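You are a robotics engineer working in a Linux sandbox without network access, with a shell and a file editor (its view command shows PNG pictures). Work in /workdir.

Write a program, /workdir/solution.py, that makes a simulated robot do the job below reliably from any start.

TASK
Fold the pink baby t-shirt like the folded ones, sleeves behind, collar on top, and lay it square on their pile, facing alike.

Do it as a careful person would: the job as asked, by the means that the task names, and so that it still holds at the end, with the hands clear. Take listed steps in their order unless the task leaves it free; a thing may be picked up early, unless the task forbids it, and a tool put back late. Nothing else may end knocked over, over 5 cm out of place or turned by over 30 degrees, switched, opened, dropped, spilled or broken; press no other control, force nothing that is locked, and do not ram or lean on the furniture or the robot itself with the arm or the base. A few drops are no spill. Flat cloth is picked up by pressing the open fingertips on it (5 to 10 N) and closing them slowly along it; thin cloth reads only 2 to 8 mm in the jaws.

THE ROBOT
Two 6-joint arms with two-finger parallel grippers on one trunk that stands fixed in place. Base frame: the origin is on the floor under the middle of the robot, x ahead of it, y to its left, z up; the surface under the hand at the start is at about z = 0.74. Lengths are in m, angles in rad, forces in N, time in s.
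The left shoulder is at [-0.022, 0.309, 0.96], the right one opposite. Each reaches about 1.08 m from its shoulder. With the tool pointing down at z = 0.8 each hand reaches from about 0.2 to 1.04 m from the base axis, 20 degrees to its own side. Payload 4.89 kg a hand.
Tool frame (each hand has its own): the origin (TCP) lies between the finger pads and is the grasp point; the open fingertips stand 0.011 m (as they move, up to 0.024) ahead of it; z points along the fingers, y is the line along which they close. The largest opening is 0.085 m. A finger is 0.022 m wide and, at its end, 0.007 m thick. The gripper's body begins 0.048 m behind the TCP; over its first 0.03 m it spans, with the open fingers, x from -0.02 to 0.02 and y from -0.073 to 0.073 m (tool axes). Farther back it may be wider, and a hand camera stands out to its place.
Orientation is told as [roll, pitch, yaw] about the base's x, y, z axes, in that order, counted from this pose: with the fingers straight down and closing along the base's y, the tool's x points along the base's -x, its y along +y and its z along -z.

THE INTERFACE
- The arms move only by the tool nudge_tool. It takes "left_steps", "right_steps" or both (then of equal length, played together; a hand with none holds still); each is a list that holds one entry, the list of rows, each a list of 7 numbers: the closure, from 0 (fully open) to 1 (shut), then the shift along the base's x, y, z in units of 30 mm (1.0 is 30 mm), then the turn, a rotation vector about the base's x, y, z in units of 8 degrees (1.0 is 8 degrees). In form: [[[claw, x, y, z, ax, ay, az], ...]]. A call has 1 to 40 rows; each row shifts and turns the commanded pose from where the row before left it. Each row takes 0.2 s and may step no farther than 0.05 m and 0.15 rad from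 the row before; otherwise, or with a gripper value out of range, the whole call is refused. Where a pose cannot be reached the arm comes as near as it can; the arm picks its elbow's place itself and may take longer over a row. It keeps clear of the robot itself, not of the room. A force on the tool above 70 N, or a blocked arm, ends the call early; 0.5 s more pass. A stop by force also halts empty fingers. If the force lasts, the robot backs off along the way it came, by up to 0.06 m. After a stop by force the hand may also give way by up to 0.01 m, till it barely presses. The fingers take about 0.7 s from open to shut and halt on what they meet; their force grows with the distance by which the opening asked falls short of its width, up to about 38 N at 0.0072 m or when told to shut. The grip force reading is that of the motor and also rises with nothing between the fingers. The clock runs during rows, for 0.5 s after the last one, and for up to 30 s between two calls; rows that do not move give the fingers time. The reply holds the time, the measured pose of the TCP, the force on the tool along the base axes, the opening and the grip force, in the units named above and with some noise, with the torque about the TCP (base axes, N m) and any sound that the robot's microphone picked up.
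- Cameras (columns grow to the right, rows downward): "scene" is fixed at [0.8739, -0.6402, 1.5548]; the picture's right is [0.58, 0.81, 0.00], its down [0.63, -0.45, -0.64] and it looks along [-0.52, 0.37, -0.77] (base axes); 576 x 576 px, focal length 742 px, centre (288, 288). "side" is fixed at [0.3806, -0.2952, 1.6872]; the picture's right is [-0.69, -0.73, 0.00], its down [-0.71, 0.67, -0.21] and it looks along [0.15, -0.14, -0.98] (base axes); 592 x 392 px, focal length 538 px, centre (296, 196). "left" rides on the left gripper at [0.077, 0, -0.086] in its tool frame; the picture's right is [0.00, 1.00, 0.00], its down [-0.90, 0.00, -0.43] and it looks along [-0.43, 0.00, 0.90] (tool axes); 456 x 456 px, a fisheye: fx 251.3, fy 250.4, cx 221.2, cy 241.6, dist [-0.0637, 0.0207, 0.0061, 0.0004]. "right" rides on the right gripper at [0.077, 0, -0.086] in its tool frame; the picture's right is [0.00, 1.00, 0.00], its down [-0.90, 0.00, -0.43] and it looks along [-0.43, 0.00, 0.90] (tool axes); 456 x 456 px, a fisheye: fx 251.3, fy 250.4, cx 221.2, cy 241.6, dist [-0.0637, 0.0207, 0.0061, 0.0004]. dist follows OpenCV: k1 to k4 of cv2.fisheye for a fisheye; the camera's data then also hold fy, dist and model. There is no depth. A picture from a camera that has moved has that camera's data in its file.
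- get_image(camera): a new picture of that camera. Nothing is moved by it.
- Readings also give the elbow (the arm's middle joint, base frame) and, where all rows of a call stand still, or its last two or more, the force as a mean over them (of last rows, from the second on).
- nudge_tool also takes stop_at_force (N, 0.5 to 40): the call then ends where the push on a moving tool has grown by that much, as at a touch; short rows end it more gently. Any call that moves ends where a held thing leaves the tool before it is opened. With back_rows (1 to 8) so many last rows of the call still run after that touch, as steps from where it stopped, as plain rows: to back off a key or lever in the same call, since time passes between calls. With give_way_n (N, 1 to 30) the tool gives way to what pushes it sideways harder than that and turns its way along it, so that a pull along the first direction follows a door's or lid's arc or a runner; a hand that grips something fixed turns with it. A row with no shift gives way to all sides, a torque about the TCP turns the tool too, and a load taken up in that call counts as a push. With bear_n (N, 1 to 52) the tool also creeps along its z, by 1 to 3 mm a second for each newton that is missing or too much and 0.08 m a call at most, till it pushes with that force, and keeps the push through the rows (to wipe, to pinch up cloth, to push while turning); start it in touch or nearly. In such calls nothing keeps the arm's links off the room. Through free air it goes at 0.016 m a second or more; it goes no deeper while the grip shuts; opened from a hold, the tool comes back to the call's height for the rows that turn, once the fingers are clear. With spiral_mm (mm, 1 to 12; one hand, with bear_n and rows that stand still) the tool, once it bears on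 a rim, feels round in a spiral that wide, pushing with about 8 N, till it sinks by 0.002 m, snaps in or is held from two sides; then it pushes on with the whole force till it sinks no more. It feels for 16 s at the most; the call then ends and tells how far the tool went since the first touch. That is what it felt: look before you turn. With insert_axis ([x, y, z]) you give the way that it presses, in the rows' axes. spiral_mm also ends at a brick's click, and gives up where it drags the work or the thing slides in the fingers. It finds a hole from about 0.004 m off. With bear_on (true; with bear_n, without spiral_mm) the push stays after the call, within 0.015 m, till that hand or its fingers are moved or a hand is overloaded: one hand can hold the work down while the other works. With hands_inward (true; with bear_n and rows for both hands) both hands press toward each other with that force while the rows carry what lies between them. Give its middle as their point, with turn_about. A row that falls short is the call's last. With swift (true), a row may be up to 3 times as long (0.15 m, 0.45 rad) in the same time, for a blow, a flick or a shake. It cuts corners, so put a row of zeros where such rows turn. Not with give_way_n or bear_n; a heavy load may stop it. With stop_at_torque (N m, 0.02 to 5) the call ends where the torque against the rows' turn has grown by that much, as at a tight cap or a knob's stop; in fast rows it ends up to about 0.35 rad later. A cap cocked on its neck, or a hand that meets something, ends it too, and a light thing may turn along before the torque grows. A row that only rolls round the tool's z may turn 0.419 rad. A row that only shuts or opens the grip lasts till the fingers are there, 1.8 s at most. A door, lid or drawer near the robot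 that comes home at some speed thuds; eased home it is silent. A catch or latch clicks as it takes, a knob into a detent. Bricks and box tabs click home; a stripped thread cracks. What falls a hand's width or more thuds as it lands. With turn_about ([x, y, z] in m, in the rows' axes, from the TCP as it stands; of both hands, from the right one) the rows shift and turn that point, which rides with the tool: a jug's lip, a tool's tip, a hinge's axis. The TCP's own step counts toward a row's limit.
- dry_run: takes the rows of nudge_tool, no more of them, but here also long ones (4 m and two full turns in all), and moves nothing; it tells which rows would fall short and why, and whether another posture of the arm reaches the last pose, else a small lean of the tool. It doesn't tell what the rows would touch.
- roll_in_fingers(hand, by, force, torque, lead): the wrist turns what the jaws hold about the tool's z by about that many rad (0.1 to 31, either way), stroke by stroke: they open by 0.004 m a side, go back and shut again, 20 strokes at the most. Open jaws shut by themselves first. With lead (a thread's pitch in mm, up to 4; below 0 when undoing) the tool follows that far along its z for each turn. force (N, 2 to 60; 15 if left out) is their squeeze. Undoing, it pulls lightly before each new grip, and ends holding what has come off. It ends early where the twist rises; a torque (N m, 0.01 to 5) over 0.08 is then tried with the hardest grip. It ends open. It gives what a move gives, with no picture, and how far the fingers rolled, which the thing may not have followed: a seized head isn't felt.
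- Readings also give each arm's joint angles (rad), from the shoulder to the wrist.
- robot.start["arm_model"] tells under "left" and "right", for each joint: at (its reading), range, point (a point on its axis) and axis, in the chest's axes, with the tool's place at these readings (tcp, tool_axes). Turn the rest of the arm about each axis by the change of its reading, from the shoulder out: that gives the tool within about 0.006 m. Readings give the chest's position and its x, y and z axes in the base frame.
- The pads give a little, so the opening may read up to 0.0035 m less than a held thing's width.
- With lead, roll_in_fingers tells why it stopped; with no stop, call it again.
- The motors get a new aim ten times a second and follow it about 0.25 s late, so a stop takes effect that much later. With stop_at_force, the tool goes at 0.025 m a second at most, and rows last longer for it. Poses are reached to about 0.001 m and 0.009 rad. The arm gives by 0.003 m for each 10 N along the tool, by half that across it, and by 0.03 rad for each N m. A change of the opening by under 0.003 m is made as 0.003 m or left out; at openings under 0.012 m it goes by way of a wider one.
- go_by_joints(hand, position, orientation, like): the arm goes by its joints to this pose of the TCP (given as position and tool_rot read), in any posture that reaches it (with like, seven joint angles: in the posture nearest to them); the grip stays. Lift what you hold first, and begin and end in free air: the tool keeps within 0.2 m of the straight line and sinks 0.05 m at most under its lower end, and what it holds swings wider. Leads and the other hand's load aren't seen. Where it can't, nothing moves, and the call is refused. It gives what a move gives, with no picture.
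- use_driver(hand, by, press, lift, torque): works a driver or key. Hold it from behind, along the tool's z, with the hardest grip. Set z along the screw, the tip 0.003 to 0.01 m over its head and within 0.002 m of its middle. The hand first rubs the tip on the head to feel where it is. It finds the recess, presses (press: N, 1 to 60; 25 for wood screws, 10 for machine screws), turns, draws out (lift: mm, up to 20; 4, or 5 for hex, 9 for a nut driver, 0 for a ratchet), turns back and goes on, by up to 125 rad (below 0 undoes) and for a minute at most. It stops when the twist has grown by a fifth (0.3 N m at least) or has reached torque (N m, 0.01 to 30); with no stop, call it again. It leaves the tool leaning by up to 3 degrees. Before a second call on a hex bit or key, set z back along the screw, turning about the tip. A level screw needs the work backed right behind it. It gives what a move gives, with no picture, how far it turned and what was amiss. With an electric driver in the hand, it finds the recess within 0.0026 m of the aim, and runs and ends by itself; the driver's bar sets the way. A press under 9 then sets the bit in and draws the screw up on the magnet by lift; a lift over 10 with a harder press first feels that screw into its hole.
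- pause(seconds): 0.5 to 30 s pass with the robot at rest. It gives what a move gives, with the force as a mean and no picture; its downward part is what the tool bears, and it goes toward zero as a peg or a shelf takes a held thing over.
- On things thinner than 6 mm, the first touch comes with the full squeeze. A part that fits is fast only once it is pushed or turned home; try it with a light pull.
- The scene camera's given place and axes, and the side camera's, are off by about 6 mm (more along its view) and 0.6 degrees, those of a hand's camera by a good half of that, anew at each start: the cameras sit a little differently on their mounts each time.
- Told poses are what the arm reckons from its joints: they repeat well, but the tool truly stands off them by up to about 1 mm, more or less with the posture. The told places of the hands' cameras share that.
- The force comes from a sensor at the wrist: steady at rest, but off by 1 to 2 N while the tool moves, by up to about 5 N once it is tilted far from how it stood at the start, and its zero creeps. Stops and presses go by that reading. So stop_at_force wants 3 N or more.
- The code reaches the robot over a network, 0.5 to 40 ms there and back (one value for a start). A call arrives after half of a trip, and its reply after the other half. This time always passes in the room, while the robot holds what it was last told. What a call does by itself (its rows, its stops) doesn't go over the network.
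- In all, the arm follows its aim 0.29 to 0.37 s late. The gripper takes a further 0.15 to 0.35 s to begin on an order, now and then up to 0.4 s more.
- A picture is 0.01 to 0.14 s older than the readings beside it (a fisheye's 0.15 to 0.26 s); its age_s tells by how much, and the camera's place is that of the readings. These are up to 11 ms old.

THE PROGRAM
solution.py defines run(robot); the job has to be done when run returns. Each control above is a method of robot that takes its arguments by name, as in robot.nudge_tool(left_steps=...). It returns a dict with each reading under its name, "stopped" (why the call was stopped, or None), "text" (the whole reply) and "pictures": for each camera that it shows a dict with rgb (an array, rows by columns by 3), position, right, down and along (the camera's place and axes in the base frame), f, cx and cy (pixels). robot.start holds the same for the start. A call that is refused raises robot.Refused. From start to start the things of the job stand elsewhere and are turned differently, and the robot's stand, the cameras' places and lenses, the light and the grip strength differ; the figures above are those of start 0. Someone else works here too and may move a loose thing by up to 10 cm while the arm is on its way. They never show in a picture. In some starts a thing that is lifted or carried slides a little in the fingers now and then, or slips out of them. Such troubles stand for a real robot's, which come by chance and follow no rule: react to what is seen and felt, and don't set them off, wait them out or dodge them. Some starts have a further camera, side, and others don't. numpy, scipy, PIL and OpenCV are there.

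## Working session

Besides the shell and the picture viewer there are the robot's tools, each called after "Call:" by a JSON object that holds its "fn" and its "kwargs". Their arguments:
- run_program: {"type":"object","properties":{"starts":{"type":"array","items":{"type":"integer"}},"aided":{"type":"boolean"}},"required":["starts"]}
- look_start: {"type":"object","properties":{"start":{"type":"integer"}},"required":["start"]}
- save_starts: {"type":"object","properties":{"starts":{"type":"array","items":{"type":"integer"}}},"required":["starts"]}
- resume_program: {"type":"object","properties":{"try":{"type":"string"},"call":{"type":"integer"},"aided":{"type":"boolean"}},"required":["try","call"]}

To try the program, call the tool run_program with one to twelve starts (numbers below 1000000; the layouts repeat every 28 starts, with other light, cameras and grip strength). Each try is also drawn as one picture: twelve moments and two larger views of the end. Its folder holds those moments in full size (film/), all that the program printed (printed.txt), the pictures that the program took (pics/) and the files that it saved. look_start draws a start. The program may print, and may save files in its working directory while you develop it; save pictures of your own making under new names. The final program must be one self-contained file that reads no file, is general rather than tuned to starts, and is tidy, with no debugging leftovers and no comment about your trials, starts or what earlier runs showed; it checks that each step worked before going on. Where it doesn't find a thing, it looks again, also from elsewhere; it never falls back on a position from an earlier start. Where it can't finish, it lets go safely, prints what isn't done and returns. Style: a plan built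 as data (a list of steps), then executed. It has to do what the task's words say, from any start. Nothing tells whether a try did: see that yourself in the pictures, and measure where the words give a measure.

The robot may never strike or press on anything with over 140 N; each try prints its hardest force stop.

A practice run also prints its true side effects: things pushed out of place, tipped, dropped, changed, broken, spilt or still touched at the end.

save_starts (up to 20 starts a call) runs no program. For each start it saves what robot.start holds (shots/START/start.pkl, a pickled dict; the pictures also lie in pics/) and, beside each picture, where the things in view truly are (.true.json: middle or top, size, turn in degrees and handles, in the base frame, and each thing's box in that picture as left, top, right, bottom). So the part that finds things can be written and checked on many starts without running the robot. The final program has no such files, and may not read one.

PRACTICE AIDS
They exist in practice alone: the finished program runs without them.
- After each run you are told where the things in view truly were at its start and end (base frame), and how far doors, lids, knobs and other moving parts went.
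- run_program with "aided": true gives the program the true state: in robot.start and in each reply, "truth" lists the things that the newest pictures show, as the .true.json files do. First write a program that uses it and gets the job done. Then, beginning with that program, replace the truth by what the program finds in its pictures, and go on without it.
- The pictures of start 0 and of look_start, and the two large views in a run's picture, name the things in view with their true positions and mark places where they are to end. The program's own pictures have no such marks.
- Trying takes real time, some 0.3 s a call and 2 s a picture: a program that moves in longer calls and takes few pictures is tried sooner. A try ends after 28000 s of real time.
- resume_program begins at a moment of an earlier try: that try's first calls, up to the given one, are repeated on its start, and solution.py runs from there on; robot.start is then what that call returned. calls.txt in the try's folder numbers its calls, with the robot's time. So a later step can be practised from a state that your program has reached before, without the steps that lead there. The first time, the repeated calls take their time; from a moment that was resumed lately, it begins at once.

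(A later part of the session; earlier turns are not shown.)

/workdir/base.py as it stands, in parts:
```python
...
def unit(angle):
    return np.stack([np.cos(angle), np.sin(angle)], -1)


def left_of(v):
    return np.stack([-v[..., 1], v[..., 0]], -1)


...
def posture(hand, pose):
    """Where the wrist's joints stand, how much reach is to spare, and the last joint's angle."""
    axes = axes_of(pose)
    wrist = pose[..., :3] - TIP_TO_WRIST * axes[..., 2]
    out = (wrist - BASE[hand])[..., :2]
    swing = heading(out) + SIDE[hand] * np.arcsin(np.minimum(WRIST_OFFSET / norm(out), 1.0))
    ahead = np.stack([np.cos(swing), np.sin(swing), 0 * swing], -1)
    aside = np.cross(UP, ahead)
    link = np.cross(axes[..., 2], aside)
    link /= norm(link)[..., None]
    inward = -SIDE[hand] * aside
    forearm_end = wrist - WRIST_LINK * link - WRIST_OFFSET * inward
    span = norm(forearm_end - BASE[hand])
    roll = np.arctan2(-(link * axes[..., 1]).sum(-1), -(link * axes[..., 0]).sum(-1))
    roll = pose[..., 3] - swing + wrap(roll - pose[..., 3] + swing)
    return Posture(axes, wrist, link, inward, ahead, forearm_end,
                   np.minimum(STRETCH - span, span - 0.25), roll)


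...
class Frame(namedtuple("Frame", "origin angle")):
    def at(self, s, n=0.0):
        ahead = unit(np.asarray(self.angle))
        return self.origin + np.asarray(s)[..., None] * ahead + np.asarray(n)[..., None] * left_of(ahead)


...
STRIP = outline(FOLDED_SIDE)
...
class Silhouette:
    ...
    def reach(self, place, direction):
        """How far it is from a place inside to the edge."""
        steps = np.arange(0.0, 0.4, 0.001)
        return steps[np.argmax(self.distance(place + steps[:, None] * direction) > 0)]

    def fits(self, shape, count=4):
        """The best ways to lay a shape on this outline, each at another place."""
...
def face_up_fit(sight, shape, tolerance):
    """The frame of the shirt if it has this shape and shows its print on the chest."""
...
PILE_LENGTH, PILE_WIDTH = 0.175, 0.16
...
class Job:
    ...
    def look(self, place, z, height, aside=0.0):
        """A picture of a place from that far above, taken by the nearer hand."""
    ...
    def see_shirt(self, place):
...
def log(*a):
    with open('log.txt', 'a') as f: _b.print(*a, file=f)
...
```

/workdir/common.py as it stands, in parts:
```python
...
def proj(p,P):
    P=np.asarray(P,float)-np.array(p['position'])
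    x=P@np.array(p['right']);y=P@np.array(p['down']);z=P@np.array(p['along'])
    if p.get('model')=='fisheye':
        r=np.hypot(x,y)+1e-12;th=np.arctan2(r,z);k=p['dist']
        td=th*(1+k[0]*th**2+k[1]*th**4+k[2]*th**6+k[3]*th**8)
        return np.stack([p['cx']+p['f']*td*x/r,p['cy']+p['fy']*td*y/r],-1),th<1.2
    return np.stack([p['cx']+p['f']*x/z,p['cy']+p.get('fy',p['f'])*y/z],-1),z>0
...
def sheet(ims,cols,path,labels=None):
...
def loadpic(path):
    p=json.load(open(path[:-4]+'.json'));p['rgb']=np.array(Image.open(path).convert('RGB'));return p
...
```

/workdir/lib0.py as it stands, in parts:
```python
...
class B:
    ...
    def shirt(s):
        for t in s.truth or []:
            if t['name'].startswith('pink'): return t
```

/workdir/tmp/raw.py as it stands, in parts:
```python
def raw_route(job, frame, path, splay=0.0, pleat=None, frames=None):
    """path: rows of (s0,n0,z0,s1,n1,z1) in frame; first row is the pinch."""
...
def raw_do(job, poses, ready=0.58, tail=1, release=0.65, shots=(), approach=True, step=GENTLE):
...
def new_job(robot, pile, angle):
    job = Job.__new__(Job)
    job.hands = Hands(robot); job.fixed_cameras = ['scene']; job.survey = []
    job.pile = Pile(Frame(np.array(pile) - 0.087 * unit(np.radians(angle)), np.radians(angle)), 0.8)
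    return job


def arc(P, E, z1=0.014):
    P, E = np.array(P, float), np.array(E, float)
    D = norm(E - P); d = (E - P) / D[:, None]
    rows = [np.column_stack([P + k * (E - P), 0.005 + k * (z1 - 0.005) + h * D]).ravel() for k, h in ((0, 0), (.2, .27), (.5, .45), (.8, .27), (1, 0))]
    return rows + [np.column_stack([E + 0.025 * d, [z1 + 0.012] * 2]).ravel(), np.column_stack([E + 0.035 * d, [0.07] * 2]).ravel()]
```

View /workdir/tmp/a.png

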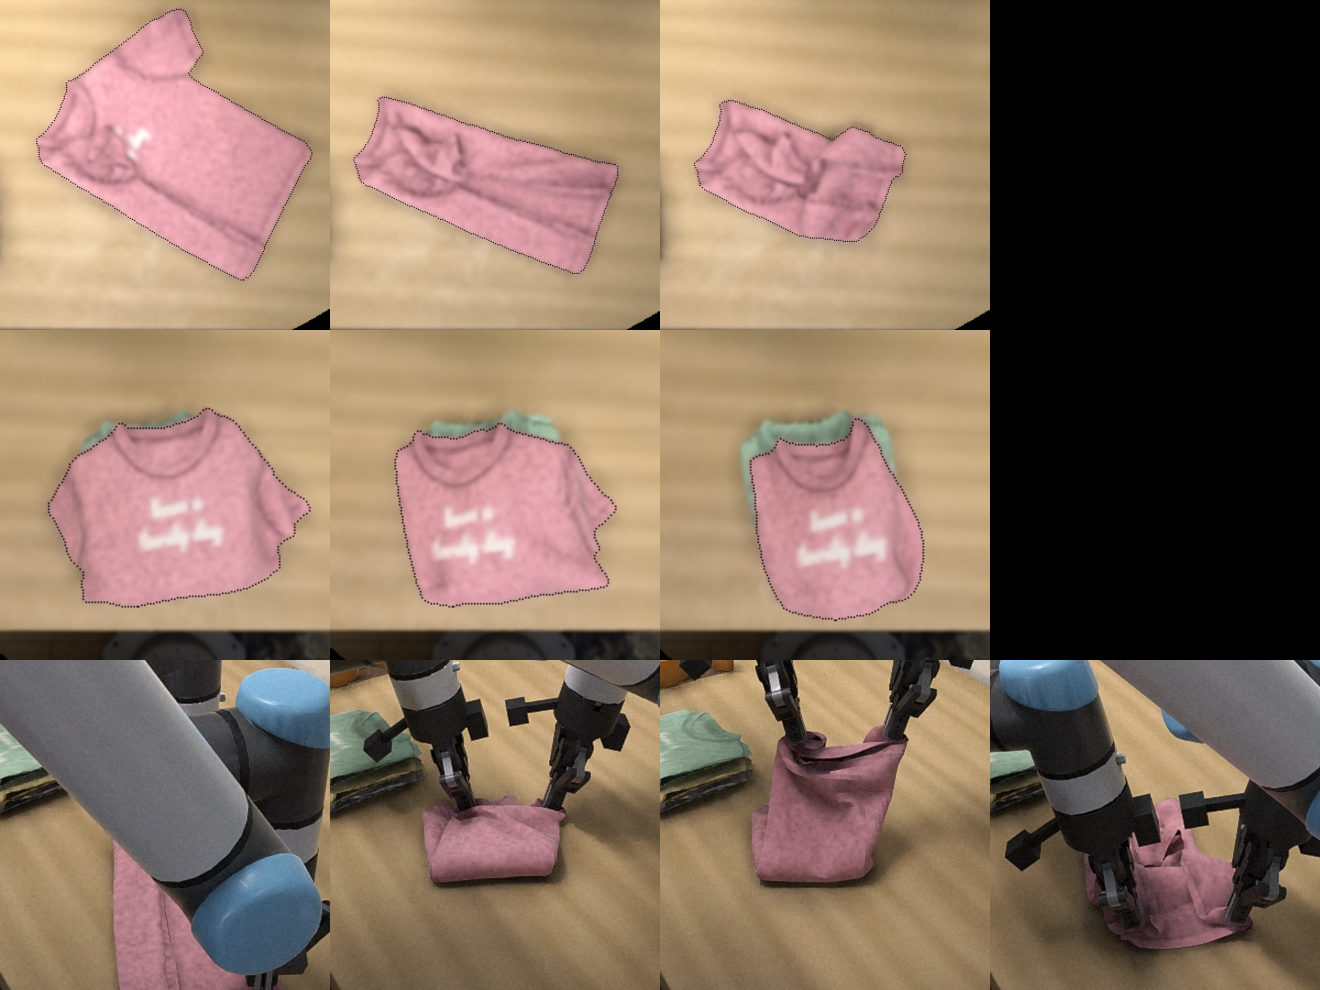

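```bash
cd /workdir; awk '{printf "%s:%s:%s ", $1,$2,substr($4,1,1)}' runs/023_start6/calls.txt | cut -d' ' -f29-; grep -n "SIGHT 3" -B1 runs/023_start6/log.txt | cut -c1-60; ls runs/023_start6/pics/*right.png; cat > tmp/exp7.py <<'E'


def run(robot):
    job = new_job(robot, (0.528, 0.073), 10)
    sight, _ = job.see_shirt(np.array([0.575, -0.237]))
    F = sight.shirt.fits(STRIP)[0].frame
    P = np.array([(0.014, 0.052), (0.014, -0.052)]); E = P * [0, 1] + [END, 0]
    rows = arc(P, E, 0.016)
    if V == 1:
        raw_do(job, raw_route(job, F, rows[:-2] + [rows[-3]], splay=0.26)[:-1], 0.62, tail=0, release=READY2)
        s, n = END, 0.052
    else:
        raw_do(job, raw_route(job, F, rows, splay=0.26), 0.62, tail=2)
        sight, _ = job.see_shirt(F.at(0.24))
        n = 0.052
        s = 0.25 + np.mean([sight.shirt.reach(F.at(0.25, k * n), unit(F.angle)) for k in (1, -1)]) + INSET
        log('s', s)
    path = [(s, 0.008 if V == 1 else 0.012), (s - 0.02, 0.06), (s - 0.10, 0.21), (s - 0.05, 0.21), (s - 0.05, 0.15), (s - 0.17, 0.04), (s - 0.205, 0.018), (s - 0.225, 0.03), (s - 0.235, 0.08)]
    poses = raw_route(job, F, [(u, n, z, u, -n, z) for u, z in path], splay=0.26)
    if V == 1: poses[:, :, 3:] = job.hands.poses()[:, 3:]
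    raw_do(job, poses, READY2, tail=2, shots=(2, 5), approach=V != 1)
    job.see_shirt(F.at(s - 0.13))
E
cat base.py tmp/raw.py tmp/exp7.py <(echo "V, END, READY2, INSET = 1, 0.29, 0.45, 0") | sed 's/span - 0.25)/span - 0.22)/' > solution.py
```

```text
29:67.3:n 30:68.5:n 31:68.5:g 32:72.7:n 33:74.7:n 34:82.9:n 35:85.9:n 36:85.9:g 37:88.2:n 38:89.8:n 39:93.8:n 40:93.8:g 41:98.2:n 42:99.6:n 43:103.6:n 44:106.8:n 45:106.9:g 46:109.3:n 47:110.9:n 48:114.7:n 49:114.7:g 50:120.0:n 51:121.4:n 52:125.8:n 53:130.4:n 54:130.4:g 55:133.5:n 56:134.3:n 57:142.9:n 58:146.9:n 59:146.9:g 60:149.6:n 61:149.6:g 62:151.0:n 63:152.6:n 64:157.0:n 65:157.0:g 
17-   call 16 rows t=114.7 wall=173 | l [0.419, 0.419, 1.05,
18:SIGHT 3 centre [ 0.575 -0.237] area 0.0479 white 0.00000 
runs/023_start6/pics/043_right.png
runs/023_start6/pics/055_right.png
runs/023_start6/pics/067_right.png
runs/023_start6/pics/086_right.png
```

Call:
{"fn": "resume_program", "kwargs": {"try": "023_start6", "call": 48}}

```text
start 6: the program ran to its end; ended at 157 s after 19 calls; force stops 0; side effects: none; picture: runs/025_start6/film.png
truly, at the start (base frame, m): pink baby t-shirt middle [0.664, -0.265, 0.76], its own corners (two of the hem, then the upper outer ends) [[0.606, -0.314, 0.741], [0.663, -0.343, 0.744], [0.724, -0.359, 0.741], [0.584, -0.198, 0.743]], the middle of its top edge [0.695, -0.273, 0.741], 28% lying open; folded baby t-shirt middle [0.528, 0.073, 0.79], turned -81.0 degrees; folded baby t-shirt middle [0.533, 0.071, 0.77], turned -80.0 degrees; folded baby t-shirt middle [0.537, 0.078, 0.75], turned -83.0 degrees
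truly, at the end (base frame, m): pink baby t-shirt middle [0.555, -0.287, 0.755], its own corners (two of the hem, then the upper outer ends) [[0.504, -0.35, 0.756], [0.546, -0.389, 0.749], [0.58, -0.311, 0.753], [0.536, -0.3, 0.749]], the middle of its top edge [0.543, -0.343, 0.758], 26% lying open; red tape gun middle [0.589, 0.364, 0.769], turned 10.0 degrees; white shipping carton right bottom flap middle [0.488, 0.57, 0.744], turned to -0.0 degrees (shut 90.0, open 0.0); white shipping carton back bottom flap middle [0.484, 0.6, 0.75], turned to 0.0 degrees (shut 90.0, open 0.0); white shipping carton right wall middle [0.57, 0.57, 0.744], turned to 2.0 degrees (shut 90.0, open 0.0); white shipping carton back wall middle [0.57, 0.6, 0.75], turned to 178.0 degrees (shut 90.0, open 0.0); white shipping carton back top flap middle [0.655, 0.6, 0.75], turned to 0.0 degrees (shut 90.0, open 0.0); folded baby t-shirt middle [0.528, 0.073, 0.79], turned -81.0 degrees
truly, parts that move: white shipping carton back bottom flap turns from 90 (shut) to 0 (open) degrees: 0 at the start, 0 to 0 on the way, 0 at the end; white shipping carton back wall turns from 90 (shut) to 0 (open) degrees: 178 at the start, 178 to 178 on the way, 178 at the end; white shipping carton right bottom flap turns from 90 (shut) to 0 (open) degrees: -0 at the start, -0 to -0 on the way, -0 at the end; white shipping carton right wall turns from 90 (shut) to 0 (open) degrees: 2 at the start, 2 to 2 on the way, 2 at the end; white shipping carton back top flap turns from 90 (shut) to 0 (open) degrees: 0 at the start, 0 to 0 on the way, 0 at the end
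```

```bash
cd /workdir; cat base.py tmp/raw.py tmp/exp7.py <(echo "V, END, READY2, INSET = 3, 0.305, 0.40, -0.016") | sed 's/span - 0.25)/span - 0.22)/' > solution.py
```

```text
(no output)
```

Call:
{"fn": "resume_program", "kwargs": {"try": "023_start6", "call": 48}}

```text
start 6: the program ran to its end; ended at 168 s after 23 calls; force stops 0; side effects: none; picture: runs/026_start6/film.png
truly, at the start (base frame, m): pink baby t-shirt middle [0.664, -0.265, 0.76], its own corners (two of the hem, then the upper outer ends) [[0.606, -0.314, 0.741], [0.663, -0.343, 0.744], [0.724, -0.359, 0.741], [0.584, -0.198, 0.743]], the middle of its top edge [0.695, -0.273, 0.741], 28% lying open; folded baby t-shirt middle [0.528, 0.073, 0.79], turned -81.0 degrees; folded baby t-shirt middle [0.533, 0.071, 0.77], turned -80.0 degrees; folded baby t-shirt middle [0.537, 0.078, 0.75], turned -83.0 degrees
truly, at the end (base frame, m): pink baby t-shirt middle [0.593, -0.226, 0.757], its own corners (two of the hem, then the upper outer ends) [[0.519, -0.292, 0.761], [0.589, -0.316, 0.762], [0.626, -0.229, 0.757], [0.616, -0.161, 0.751]], the middle of its top edge [0.662, -0.268, 0.767], 31% lying open; red tape gun middle [0.589, 0.364, 0.769], turned 10.0 degrees; white shipping carton right bottom flap middle [0.488, 0.57, 0.744], turned to -0.0 degrees (shut 90.0, open 0.0); white shipping carton back bottom flap middle [0.484, 0.6, 0.75], turned to 0.0 degrees (shut 90.0, open 0.0); white shipping carton right wall middle [0.57, 0.57, 0.744], turned to 2.0 degrees (shut 90.0, open 0.0); white shipping carton back wall middle [0.57, 0.6, 0.75], turned to 178.0 degrees (shut 90.0, open 0.0); folded baby t-shirt middle [0.528, 0.073, 0.79],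 turned -81.0 degrees; folded baby t-shirt middle [0.533, 0.071, 0.77], turned -80.0 degrees; white shipping carton back top flap middle [0.655, 0.6, 0.75], turned to 0.0 degrees (shut 90.0, open 0.0)
truly, parts that move: white shipping carton back bottom flap turns from 90 (shut) to 0 (open) degrees: 0 at the start, 0 to 0 on the way, 0 at the end; white shipping carton right bottom flap turns from 90 (shut) to 0 (open) degrees: -0 at the start, -0 to -0 on the way, -0 at the end; white shipping carton right wall turns from 90 (shut) to 0 (open) degrees: 2 at the start, 2 to 2 on the way, 2 at the end; white shipping carton back wall turns from 90 (shut) to 0 (open) degrees: 178 at the start, 178 to 178 on the way, 178 at the end; white shipping carton back top flap turns from 90 (shut) to 0 (open) degrees: 0 at the start, 0 to 0 on the way, 0 at the end
```

```bash
cd /workdir; cat > tmp/sv.py <<'E'
import sys;sys.path.insert(0,'/workdir')
from common import *
import glob,re
ims=[];S=280
for r in eval('['+sys.argv[1]+']'):
    d=glob.glob(f'runs/{r:03d}_start*')[0]
    for f in sorted(glob.glob(d+'/pics/*scene.png'))[-4:]:
        p=loadpic(f);u=proj(p,[.58,-.22,.82])[0].astype(int)
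        ims.append(cv2.resize(np.pad(p['rgb'],((150,150),(150,150),(0,0)))[u[1]:u[1]+300,u[0]:u[0]+300],(S,S)))
    ims.append(cv2.resize(np.array(Image.open(sorted(glob.glob(d+'/sight*.png'))[-1]))[130:-130,130:-130],(S,S)))
    print(r,[x for x in re.findall(r'o=([0-9.]+)',open(d+'/log.txt').read()) if float(x)<.02])
sheet(ims,5,'tmp/a.png')
E
python tmp/sv.py 25,26; grep "^s " runs/026_start6/log.txt
```

```text
25 ['0.0026', '0.0026', '0.0026', '0.0026', '0.0053', '0.0063', '0.0053', '0.0059', '0.0053', '0.0059']
26 ['0.0033', '0.0026', '0.0033', '0.0026', '0.005', '0.0059', '0.005', '0.005', '0.005', '0.005']
s 0.313
```

View /workdir/tmp/a.png

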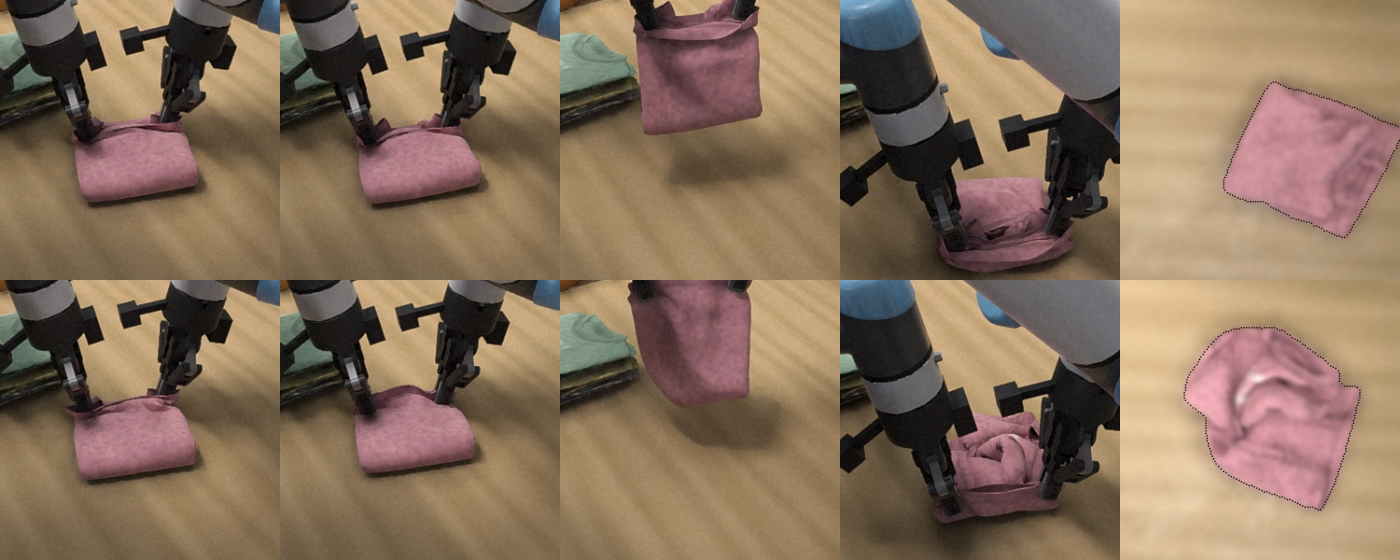

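```bash
cd /workdir; cat > tmp/exp8.py <<'E'


def run(robot):
    KEY = {118.9: (6, (0.5259, 0.071), 9.6), 129.4: (10, (0.724, 0.047), 38), 123.9: (12, (0.6148, -0.0982), -32.4)}
    start, pile, angle = KEY[round(robot.start['time_s'], 1)]
    job = new_job(robot, pile, angle)
    sight, _ = job.see_shirt({6: np.array([.601, -.233]), 10: np.array([.6, -.33]), 12: np.array([.632, -.352])}[start])
    F = face_up_fit(sight, STRIP, 0.02)
    n = 0.056
    def go(path, **k):
        raw_do(job, raw_route(job, F, [(u, n, z, u, -n, z) for u, z in path], splay=0.26), 0.58, **k)
    if start == 6:
        go([(0.178, 0.005), (0.178, 0.05), (0.19, 0.11), (0.235, 0.14), (0.10, 0.14), (0.03, 0.05), (0.0, 0.012), (-0.005, 0.08)], shots=(5, 6))
    else:
        go([(0.07, 0.005), (0.08, 0.04), (0.14, 0.085), (0.14, 0.065), (0.085, 0.02), (0.066, 0.008), (0.061, 0.07)], shots=(4,))
        sight, _ = job.see_shirt(F.at(0.2))
        c = 0.2 + sight.shirt.reach(F.at(0.2), unit(F.angle)); f = 0.2 - sight.shirt.reach(F.at(0.2), -unit(F.angle))
        s = c - 0.328 + 0.178; d = s - f
        log('collar, fold', c, f)
        go([(s, 0.005), (s - 0.025, 0.05), (f + 0.01, d - 0.005), (f - d + 0.03, 0.038), (f - d - 0.003, 0.012), (f - d - 0.008, 0.08)], shots=(4,))
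    sight, _ = job.see_shirt(F.at(0.08))
    W = [sight.shirt.reach(F.at(0.1), k * left_of(unit(F.angle))) for k in (1, -1)]
    F = Frame(F.at(0, (W[0] - W[1]) / 2), F.angle)
    n = 0.06
    e = [0.08 + sight.shirt.reach(F.at(0.08, k * n), unit(F.angle)) for k in (1, -1)]
    log('width', W, 'edge', e, 'fold', 0.08 - sight.shirt.reach(F.at(0.08), -unit(F.angle)))
    s = np.array(e) - 0.027
    path = [(0, 0.012), (-0.02, 0.06), (-0.08, 0.26), (-0.15, 0.26), (-0.15, 0.21), (-0.035, 0.105), (0.0, 0.08), (0.005, 0.14)]
    rows = [((s[0] if i < 3 else 0.15) + u, n, z, (s[1] if i < 3 else 0.15) + u, -n, z) for i, (u, z) in enumerate(path)]
    raw_do(job, raw_route(job, F, rows, splay=0.26, frames=[F] * 3 + [job.pile.frame] * 5), 0.52, shots=(5,))
    job.look(job.pile.frame.at(PILE_LENGTH / 2), job.pile.top, 0.36)
E
cat base.py tmp/raw.py tmp/exp8.py | sed 's/span - 0.25)/span - 0.22)/' > solution.py;  cd tmp; for a in "13_start12/pics/075_right.png 123.9" "13_start6/pics/074_right.png 118.9" ; do python fake2.py runs/0$a 2>&1 | tail -3; grep -c call log.txt; done
```

```text
  File "<string>", line 1001, in go
  File "<string>", line 955, in raw_route
ValueError: min() iterable argument is empty
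9
ok
18
```

```bash
cd /workdir && ls && wc -l src/*.py tmp/raw.py tmp/exp8.py && cat src/a_head.py src/b_arm.py src/c_move.py
```

```text
base.py
base_old.py
common.py
ends.py
lib0.py
mk.sh
pics
rows.py
runs
sc.py
sg.py
shots
solution.py
src
src_old
start0
stats.py
tmp
view.py
   42 src/a_head.py
   92 src/b_arm.py
   97 src/c_move.py
  118 src/d_see.py
   25 src/debug.py
  102 src/e_shape.py
  117 src/f_plan.py
  172 src/g_route.py
  168 src/h_job.py
   57 tmp/raw.py
   31 tmp/exp8.py
 1021 total
"""Fold the pink baby t-shirt and lay it on the pile of folded ones.

Every fold is made by gravity: both hands pinch the cloth on the line of the
fold, lift it till it hangs, and lay it down so that the flap ends underneath.
Before and after each step the shirt is seen from above with a hand camera.
"""
from collections import namedtuple
from itertools import product

import cv2
import numpy as np
from scipy import ndimage
from scipy.optimize import least_squares
from scipy.spatial.transform import Rotation

HANDS = ("left", "right")
SIDE = {"left": 1.0, "right": -1.0}
TABLE_Z = 0.74


class Trouble(Exception):
    """A step did not go as it should."""


def unit(angle):
    return np.stack([np.cos(angle), np.sin(angle)], -1)


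def left_of(v):
    return np.stack([-v[..., 1], v[..., 0]], -1)


def heading(v):
    return np.arctan2(v[..., 1], v[..., 0])


def wrap(angle):
    return (angle + np.pi) % (2 * np.pi) - np.pi


def norm(v):
    return np.linalg.norm(v, axis=-1)


# ---------------------------------------------------------------- arm model
# A pose is [x, y, z, yaw, lean x, lean y]: the place of the shut fingertips,
# the turn about the vertical, and the angle by which the fingers point aside.

TIP = 0.024                       # shut fingertips ahead of the TCP
TIP_TO_WRIST = 0.266
UPPER_ARM, FOREARM, WRIST_LINK = 0.425, 0.392, 0.100
SHOULDER_OFFSET, WRIST_OFFSET = 0.138, 0.134
STRETCH = UPPER_ARM + FOREARM - 0.008
MOST_ROLL = 2.9
BASE = {h: np.array([0.06, 0.42 * SIDE[h], 0.96]) for h in HANDS}
PARK = {h: np.array([0.42, 0.42 * SIDE[h], 1.05, 0.0, 0.0, 0.0]) for h in HANDS}
UP = np.array([0.0, 0.0, 1.0])
FINGERS_DOWN = np.diag([-1.0, 1.0, -1.0])

# Balls that cover a hand: x, y, z from the fingertips in tool axes, radius.
HAND_BALLS = np.array([
    [0, 0, -0.030, 0.020], [0, 0.045, -0.090, 0.025], [0, -0.045, -0.090, 0.025],
    [0.077, 0, -0.110, 0.028], [-0.045, 0, -0.160, 0.028], [0, 0, -0.120, 0.042],
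    [0, 0, -0.170, 0.042], [0, 0, -0.220, 0.042], [0, 0, -0.266, 0.045], [0, 0, -0.300, 0.042]])


def pose_of(xy, z, yaw, lean=(0.0, 0.0)):
    return np.array([xy[0], xy[1], z, yaw, lean[0], lean[1]])


def turn_of(pose):
    """The turn of each pose away from 'fingers straight down'."""
    flat = np.reshape(pose, (-1, 6))
    lean = np.stack([flat[:, 5], -flat[:, 4], 0 * flat[:, 4]], -1)
    return Rotation.from_rotvec(lean) * Rotation.from_rotvec(flat[:, 3:4] * UP)


def axes_of(pose):
    return (turn_of(pose).as_matrix() @ FINGERS_DOWN).reshape(pose.shape[:-1] + (3, 3))


Posture = namedtuple("Posture", "axes wrist link inward ahead forearm_end spare roll")


def posture(hand, pose):
    """Where the wrist's joints stand, how much reach is to spare, and the last joint's angle."""
    axes = axes_of(pose)
    wrist = pose[..., :3] - TIP_TO_WRIST * axes[..., 2]
    out = (wrist - BASE[hand])[..., :2]
    swing = heading(out) + SIDE[hand] * np.arcsin(np.minimum(WRIST_OFFSET / norm(out), 1.0))
    ahead = np.stack([np.cos(swing), np.sin(swing), 0 * swing], -1)
    aside = np.cross(UP, ahead)
    link = np.cross(axes[..., 2], aside)
    link /= norm(link)[..., None]
    inward = -SIDE[hand] * aside
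    forearm_end = wrist - WRIST_LINK * link - WRIST_OFFSET * inward
    span = norm(forearm_end - BASE[hand])
    roll = np.arctan2(-(link * axes[..., 1]).sum(-1), -(link * axes[..., 0]).sum(-1))
    roll = pose[..., 3] - swing + wrap(roll - pose[..., 3] + swing)
    return Posture(axes, wrist, link, inward, ahead, forearm_end,
                   np.minimum(STRETCH - span, span - 0.25), roll)


def arm_balls(hand, pose):
    """Centres and radii of balls that cover the arm, those of the hand first."""
    p = posture(hand, pose)
    out = p.forearm_end - BASE[hand]
    span = np.clip(norm(out), 0.1, UPPER_ARM + FOREARM)
    rise = np.arctan2(out[..., 2], (out * p.ahead).sum(-1)) + np.arccos(
        np.clip((UPPER_ARM ** 2 + span ** 2 - FOREARM ** 2) / (2 * UPPER_ARM * span), -1, 1))
    elbow = BASE[hand] + UPPER_ARM * (np.cos(rise)[..., None] * p.ahead + np.sin(rise)[..., None] * UP)
    knuckle = p.wrist - WRIST_LINK * p.link
    shift = SHOULDER_OFFSET * p.inward
    bars = [(p.wrist, knuckle - 0.04 * p.link, 4, 0.045),
            (knuckle, p.forearm_end - 0.04 * p.inward, 4, 0.045),
            (p.forearm_end, elbow, 8, 0.047),
            (elbow + 1.2 * shift, BASE[hand] + shift, 6, 0.062)]
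    centres = [pose[..., :3] + p.axes @ ball[:3] for ball in HAND_BALLS]
    radii = list(HAND_BALLS[:, 3])
    for a, b, count, radius in bars:
        centres += [a + (b - a) * k for k in np.linspace(0, 1, count)]
        radii += [radius] * count
    return np.stack(centres, -2), np.array(radii)


def ball_gap(first, second):
    """The least distance between two sets of balls."""
    (a, ra), (b, rb) = first, second
    squares = (a ** 2).sum(-1)[..., :, None] + (b ** 2).sum(-1)[..., None, :] - 2 * a @ np.swapaxes(b, -1, -2)
    return (np.sqrt(np.maximum(squares, 0)) - ra[:, None] - rb).min((-1, -2))


def arm_gap(left, right):
    return ball_gap(arm_balls("left", left), arm_balls("right", right))


# ------------------------------------------------------------------- motion

ROW_SHIFT, ROW_TURN = 0.030, np.radians(8)     # the units of a row
MOST_TURN = 0.14                               # rad a row
FAST, CARRY, GENTLE = 0.048, 0.040, 0.022      # m a row

# A waypoint: the poses of both hands, the step of the rows that lead there, and rows of rest.
Way = namedtuple("Way", "left right step rest", defaults=(FAST, 0))


def rows_between(start, ways):
    """The poses of both hands, row by row: an array of rows by hands by 6."""
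    poses = [np.array(start)]
    for way in ways:
        a, b = poses[-1], np.array([way.left, way.right])
        turn = np.abs(b[:, 3] - a[:, 3]) + norm(b[:, 4:] - a[:, 4:])
        shift = norm(b[:, :3] - a[:, :3]) + TIP * norm(b[:, 4:] - a[:, 4:])
        count = int(np.ceil(max(shift.max() / way.step, turn.max() / MOST_TURN, 1)))
        poses += [a + (b - a) * k / count for k in range(1, count + 1)] + [b] * way.rest
    return np.array(poses)


class Hands:
    """The two arms, driven by waypoints."""

    def __init__(self, robot):
        self.robot = robot
        self.reading = robot.start
        self.claw = {h: 0.0 if self.opening(h) > 0.012 else 1.0 for h in HANDS}
        self.told = {}

    def opening(self, hand):
        return self.reading[hand + "_opening"]

    def pose(self, hand):
        turn = Rotation.from_euler("xyz", self.reading[hand + "_tool_rot"])
        fingers = turn.apply(-UP)
        lean = fingers[:2] / np.sinc(np.arccos(np.clip(-fingers[2], -1, 1)) / np.pi)
        yaw = (Rotation.from_rotvec([-lean[1], lean[0], 0]) * turn).as_rotvec()[2]
        tip = self.reading[hand + "_position"] + TIP * fingers
        pose = pose_of(tip, tip[2], yaw, lean)
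        roll = posture(hand, pose).roll
        pose[3] += wrap(roll) - roll
        return pose

    def poses(self):
        return np.array([self.pose(h) for h in HANDS])

    def call(self, rows, **options):
        steps = {h + "_steps": [np.round(r, 5).tolist()] for h, r in rows.items()}
        try:
            self.reading = self.robot.nudge_tool(**steps, **options)
        except self.robot.Refused as refusal:
            raise Trouble(f"a move was refused: {refusal}")
        DEBUG and debug_call(self, rows)

    def follow(self, ways):
        """Move both hands through the waypoints, and see that they have arrived."""
        poses = rows_between(self.poses(), ways)
        for first in range(0, len(poses) - 1, 40):
            part = poses[first:first + 41].copy()
            rows = {}
            for i, hand in enumerate(HANDS):
                if np.ptp(poses[:, i], axis=0).max() < 1e-3 and self.claw[hand] == self.told.get(hand):
                    continue
                turn = turn_of(part[:, i])
                tcp = part[:, i, :3] + TIP * turn.apply(UP)
                rows[hand] = np.column_stack([
                    np.full(len(part) - 1, self.claw[hand]), np.diff(tcp, axis=0) / ROW_SHIFT,
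                    (turn[1:] * turn[:-1].inv()).as_rotvec() / ROW_TURN])
            if rows:
                self.call(rows)
                self.told = dict(self.claw)
            if norm(self.poses()[:, :3] - part[-1, :, :3]).max() > 0.02:
                raise Trouble(f"the hands did not arrive ({self.reading['stopped']})")

    def grip(self, claw):
        self.call({hand: [[claw] + [0.0] * 6] for hand in HANDS})
        self.claw = dict.fromkeys(HANDS, claw)
        self.told = dict(self.claw)

    def pinch(self):
        """Press the fingertips on the cloth and close them slowly along it."""
        claws = [self.claw["left"]] * 3 + [0.7, 0.8, 0.9] + [1.0] * 4
        self.call({hand: [[claw, 0, 0, -0.002, 0, 0, 0] for claw in claws] for hand in HANDS}, bear_n=7)
        self.claw = dict.fromkeys(HANDS, 1.0)
        self.told = dict(self.claw)

    def check_hold(self):
        for hand in HANDS:
            if self.opening(hand) < 0.0007:
                raise Trouble(f"the {hand} hand holds no cloth")

    def picture(self, camera):
        return self.robot.get_image(camera=camera)["pictures"][camera]
```

```bash
cd /workdir && cat src/d_see.py src/e_shape.py
```

```text
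# ----------------------------------------------------------------- pictures


def project(picture, points):
    """The pixels at which a camera sees these points; negative where it doesn't."""
    rel = points - np.array(picture["position"])
    x, y, z = (rel @ np.array(picture[k]) for k in ("right", "down", "along"))
    r = np.hypot(x, y) + 1e-9
    angle = np.arctan2(r, z)
    if picture.get("model") == "fisheye":
        spread = angle * np.polyval(list(picture["dist"][::-1]) + [1.0], angle ** 2)
    else:
        spread = np.tan(np.minimum(angle, 1.0))
    pixels = np.stack([picture["cx"] + picture["f"] * spread * x / r,
                       picture["cy"] + picture.get("fy", picture["f"]) * spread * y / r], -1)
    return np.where(angle[..., None] < 0.95, pixels, -10.0).astype(np.float32)


class Grid:
    """A square of cells on the table; rows run along x, columns along y."""

    def __init__(self, centre, half, cell):
        self.cell = cell
        self.size = int(2 * half / cell)
        self.origin = np.array(centre[:2]) - half

    def places(self, cells):
        return self.origin + self.cell * np.asarray(cells)

    def all_places(self):
        return self.places(np.moveaxis(np.indices((self.size, self.size)), 0, -1))

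    def sample(self, image, places, outside=0.0):
        cells = np.moveaxis((places - self.origin) / self.cell, -1, 0)
        return ndimage.map_coordinates(np.asarray(image, np.float32), cells, order=1, cval=outside)


class TopView:
    """A picture redrawn as a map of the plane at height z."""

    def __init__(self, picture, grid, z):
        self.grid = grid
        places = grid.all_places()
        pixels = project(picture, np.dstack([places, np.full(places.shape[:2], z)]))
        rgb = cv2.GaussianBlur(picture["rgb"].astype(np.float32), (0, 0), 0.7)
        self.rgb = cv2.remap(rgb, pixels, None, cv2.INTER_LINEAR) + 1.0
        self.bright = self.rgb.mean(-1)
        self.red = np.log(self.rgb[..., 0] / self.rgb[..., 1])
        self.blue = np.log(self.rgb[..., 2] / self.rgb[..., 1])


def blobs(mask, cell, least):
    """The connected parts of a mask with at least that area, the largest first."""
    labels, count = ndimage.label(mask)
    areas = np.bincount(labels.ravel(), minlength=count + 1)[1:] * cell ** 2
    return [labels == k + 1 for k in np.argsort(-areas) if areas[k] >= least]


def plainly_pink(view):
    return (view.bright > 70) & (view.red > 0.17) & (view.red < 0.6) & (view.blue > -0.02) & (view.blue < view.red)


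def plainly_green(view):
    return (view.bright > 80) & (view.red < -0.05) & (view.blue < 0.03) & (view.blue > view.red - 0.03)


def plainly_wood(view):
    return (view.bright > 70) & (view.red > 0.0) & (view.red < 0.3) & (view.blue < -0.08) & (view.blue > -0.45)


def rough_place(pictures, test):
    """Where most pictures show a patch of the colour that passes the test."""
    grid = Grid((0.75, 0.0), 0.75, 0.005)
    votes = sum(ndimage.binary_opening(test(TopView(p, grid, TABLE_Z + 0.04)), iterations=2).astype(float)
                for p in pictures)
    votes = ndimage.uniform_filter(votes, 25)
    if votes.max() < 0.2:
        return None
    return grid.places(np.argwhere(blobs(votes > 0.7 * votes.max(), grid.cell, 0)[0]).mean(0))


def typical(image, mask):
    return np.median(image[mask]) if mask.any() else np.nan


def pink_cells(view):
    """The cells whose colour is nearer to the shirt's than to the table's."""
    tint = view.red + view.blue
    pink, wood = plainly_pink(view), plainly_wood(view)
    return ((tint > 0.5 * typical(tint, pink) + 0.5 * typical(tint, wood)) & (view.red < 0.7)
            & (view.red > 0.5 * typical(view.red, pink)) & (view.bright > 0.4 * typical(view.bright, pink)))


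def green_cells(view):
    """The cells whose colour is nearer to that of the pile's top than to the table's."""
    tint = view.blue - view.red
    green, wood = plainly_green(view), plainly_wood(view)
    return ((tint > 0.6 * typical(tint, green) + 0.4 * typical(tint, wood)) & (view.red < 0.08)
            & (view.bright > 0.5 * typical(view.bright, green)))


def table_cells(view):
    wood = plainly_wood(view)
    return ((np.hypot(view.red - typical(view.red, wood), view.blue - typical(view.blue, wood)) < 0.13)
            & (view.bright > 0.55 * typical(view.bright, wood)))


def top_height(pictures, place):
    """The height at which two pictures agree best about the pattern round a place."""
    grid = Grid(place, 0.05, 0.0015)
    heights = np.arange(TABLE_Z, TABLE_Z + 0.15, 0.002)
    scores = []
    for z in heights:
        views = [TopView(picture, grid, z).bright for picture in pictures]
        scores.append(np.corrcoef([(v - ndimage.gaussian_filter(v, 6)).ravel() for v in views])[0, 1])
    return heights[np.nanargmax(scores)]


# ------------------------------------------------------------------- shapes
# A frame lies on a garment: s runs from its lower edge toward the collar, n to the left of that.


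class Frame(namedtuple("Frame", "origin angle")):
    def at(self, s, n=0.0):
        ahead = unit(np.asarray(self.angle))
        return self.origin + np.asarray(s)[..., None] * ahead + np.asarray(n)[..., None] * left_of(ahead)


def outline(*halves):
    """Points just outside and inside the edges of a shape, as rows of s, n and distance.

    Each half is a list of lines; the first lies left of the middle, the last right of it.
    """
    rows = []
    for side, half in ((1.0, halves[0]), (-1.0, halves[-1])):
        for line in half:
            line = np.array(line) * [1.0, side]
            for a, b in zip(line[:-1], line[1:]):
                count = int(np.ceil(norm(b - a) / 0.008))
                edge = a + (b - a) * (np.arange(count)[:, None] + 0.5) / count
                outward = side * left_of(b - a) / norm(b - a)
                rows += [np.column_stack([edge + d * outward, np.full(count, d)]) for d in (-0.003, 0.003)]
    return np.vstack(rows)


HALF_WIDTH, LENGTH = 0.1315, 0.343
NECK = [(0.327, 0.075), (LENGTH, 0.050), (0.332, 0.030), (0.328, 0.0)]
OPEN_SIDE = [[(0, 0), (0, HALF_WIDTH), (0.16, HALF_WIDTH)], [(0.308, 0.115)] + NECK]
FOLDED_SIDE = [[(0, 0), (0, 0.078), (0.30, 0.075)] + NECK]
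CUFF = np.vstack([outline([[(0, 0), (0, 0.040), (0.012, 0.040)]])]
                 + [(s, n, 0.008) for s in (0.0, 0.003) for n in (-0.048, 0.048)])
HEM = outline([[(0, 0), (0, HALF_WIDTH), (0.08, HALF_WIDTH)]])
FLAT = outline(OPEN_SIDE)
ONE_SIDE_OPEN = {1.0: outline(OPEN_SIDE, FOLDED_SIDE), -1.0: outline(FOLDED_SIDE, OPEN_SIDE)}
STRIP = outline(FOLDED_SIDE)
PACKET = outline([[(0, 0), (0.003, 0.052), (0.016, 0.069), (0.100, 0.080), (0.147, 0.077), (0.162, 0.062),
                   (0.170, 0.042), (0.163, 0.015), (0.163, 0)]])

Fit = namedtuple("Fit", "frame misfit")


class Silhouette:
    """The outline of a thing on a grid."""

    def __init__(self, mask, grid):
        self.grid = grid
        self.mask = mask
        gap = ndimage.distance_transform_edt(~self.mask) - ndimage.distance_transform_edt(self.mask)
        self.field = ndimage.gaussian_filter(gap - 0.5 * np.sign(gap), 1.0) * grid.cell
        self.area = self.mask.sum() * grid.cell ** 2
        self.centre = grid.places(np.argwhere(self.mask).mean(0))
        contours = cv2.findContours(self.mask.astype(np.uint8), cv2.RETR_EXTERNAL, cv2.CHAIN_APPROX_NONE)[0]
        self.rim = grid.places(max(contours, key=len)[::2, 0, ::-1])

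    def distance(self, places):
        """How far these places lie outside; negative inside."""
        return self.grid.sample(self.field, places, outside=0.1)

    def reach(self, place, direction):
        """How far it is from a place inside to the edge."""
        steps = np.arange(0.0, 0.4, 0.001)
        return steps[np.argmax(self.distance(place + steps[:, None] * direction) > 0)]

    def fits(self, shape, count=4):
        """The best ways to lay a shape on this outline, each at another place."""
        def errors(x):
            return self.distance(Frame(x[..., None, :2], x[..., 2:]).at(shape[:, 0], shape[:, 1])) - shape[:, 2]

        base = np.abs(shape[shape[:, 0] < 0.004, 1]).max()
        span = int(0.3 * base / self.grid.cell)
        chords = np.roll(self.rim, -span, 0) - np.roll(self.rim, span, 0)
        guesses = np.column_stack([self.rim, heading(left_of(chords))])
        costs = np.minimum(np.abs(errors(guesses)), 0.03).mean(-1)
        found = []
        while len(found) < count and np.isfinite(costs).any():
            guess = guesses[np.argmin(costs)]
            costs[norm(self.rim - guess[:2]) < base] = np.inf
            x = least_squares(errors, guess, loss="soft_l1", f_scale=0.003, x_scale=[1, 1, 5], diff_step=1e-4,
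                              max_nfev=20).x
            found.append(Fit(Frame(x[:2], wrap(x[2])), np.percentile(np.abs(errors(x)), 95)))
        return sorted(found, key=lambda fit: fit.misfit)


def largest_patch(cells, grid, least):
    """The outline of the largest patch of these cells, if it has at least that area."""
    patches = blobs(ndimage.binary_opening(cells, iterations=2), grid.cell, least)
    return Silhouette(ndimage.binary_fill_holes(patches[0]), grid) if patches else None


def free_room(pictures):
    """The part of the table that is bare or has just the shirt on it."""
    grid = Grid((0.75, 0.0), 0.8, 0.005)
    free = False
    for picture in pictures:
        view = TopView(picture, grid, TABLE_Z)
        shirt = ndimage.binary_dilation(ndimage.binary_opening(plainly_pink(view), iterations=2), iterations=4)
        free = free | ndimage.binary_opening(table_cells(view) | shirt, iterations=6)
    return Silhouette(ndimage.binary_closing(free, iterations=2), grid)
```

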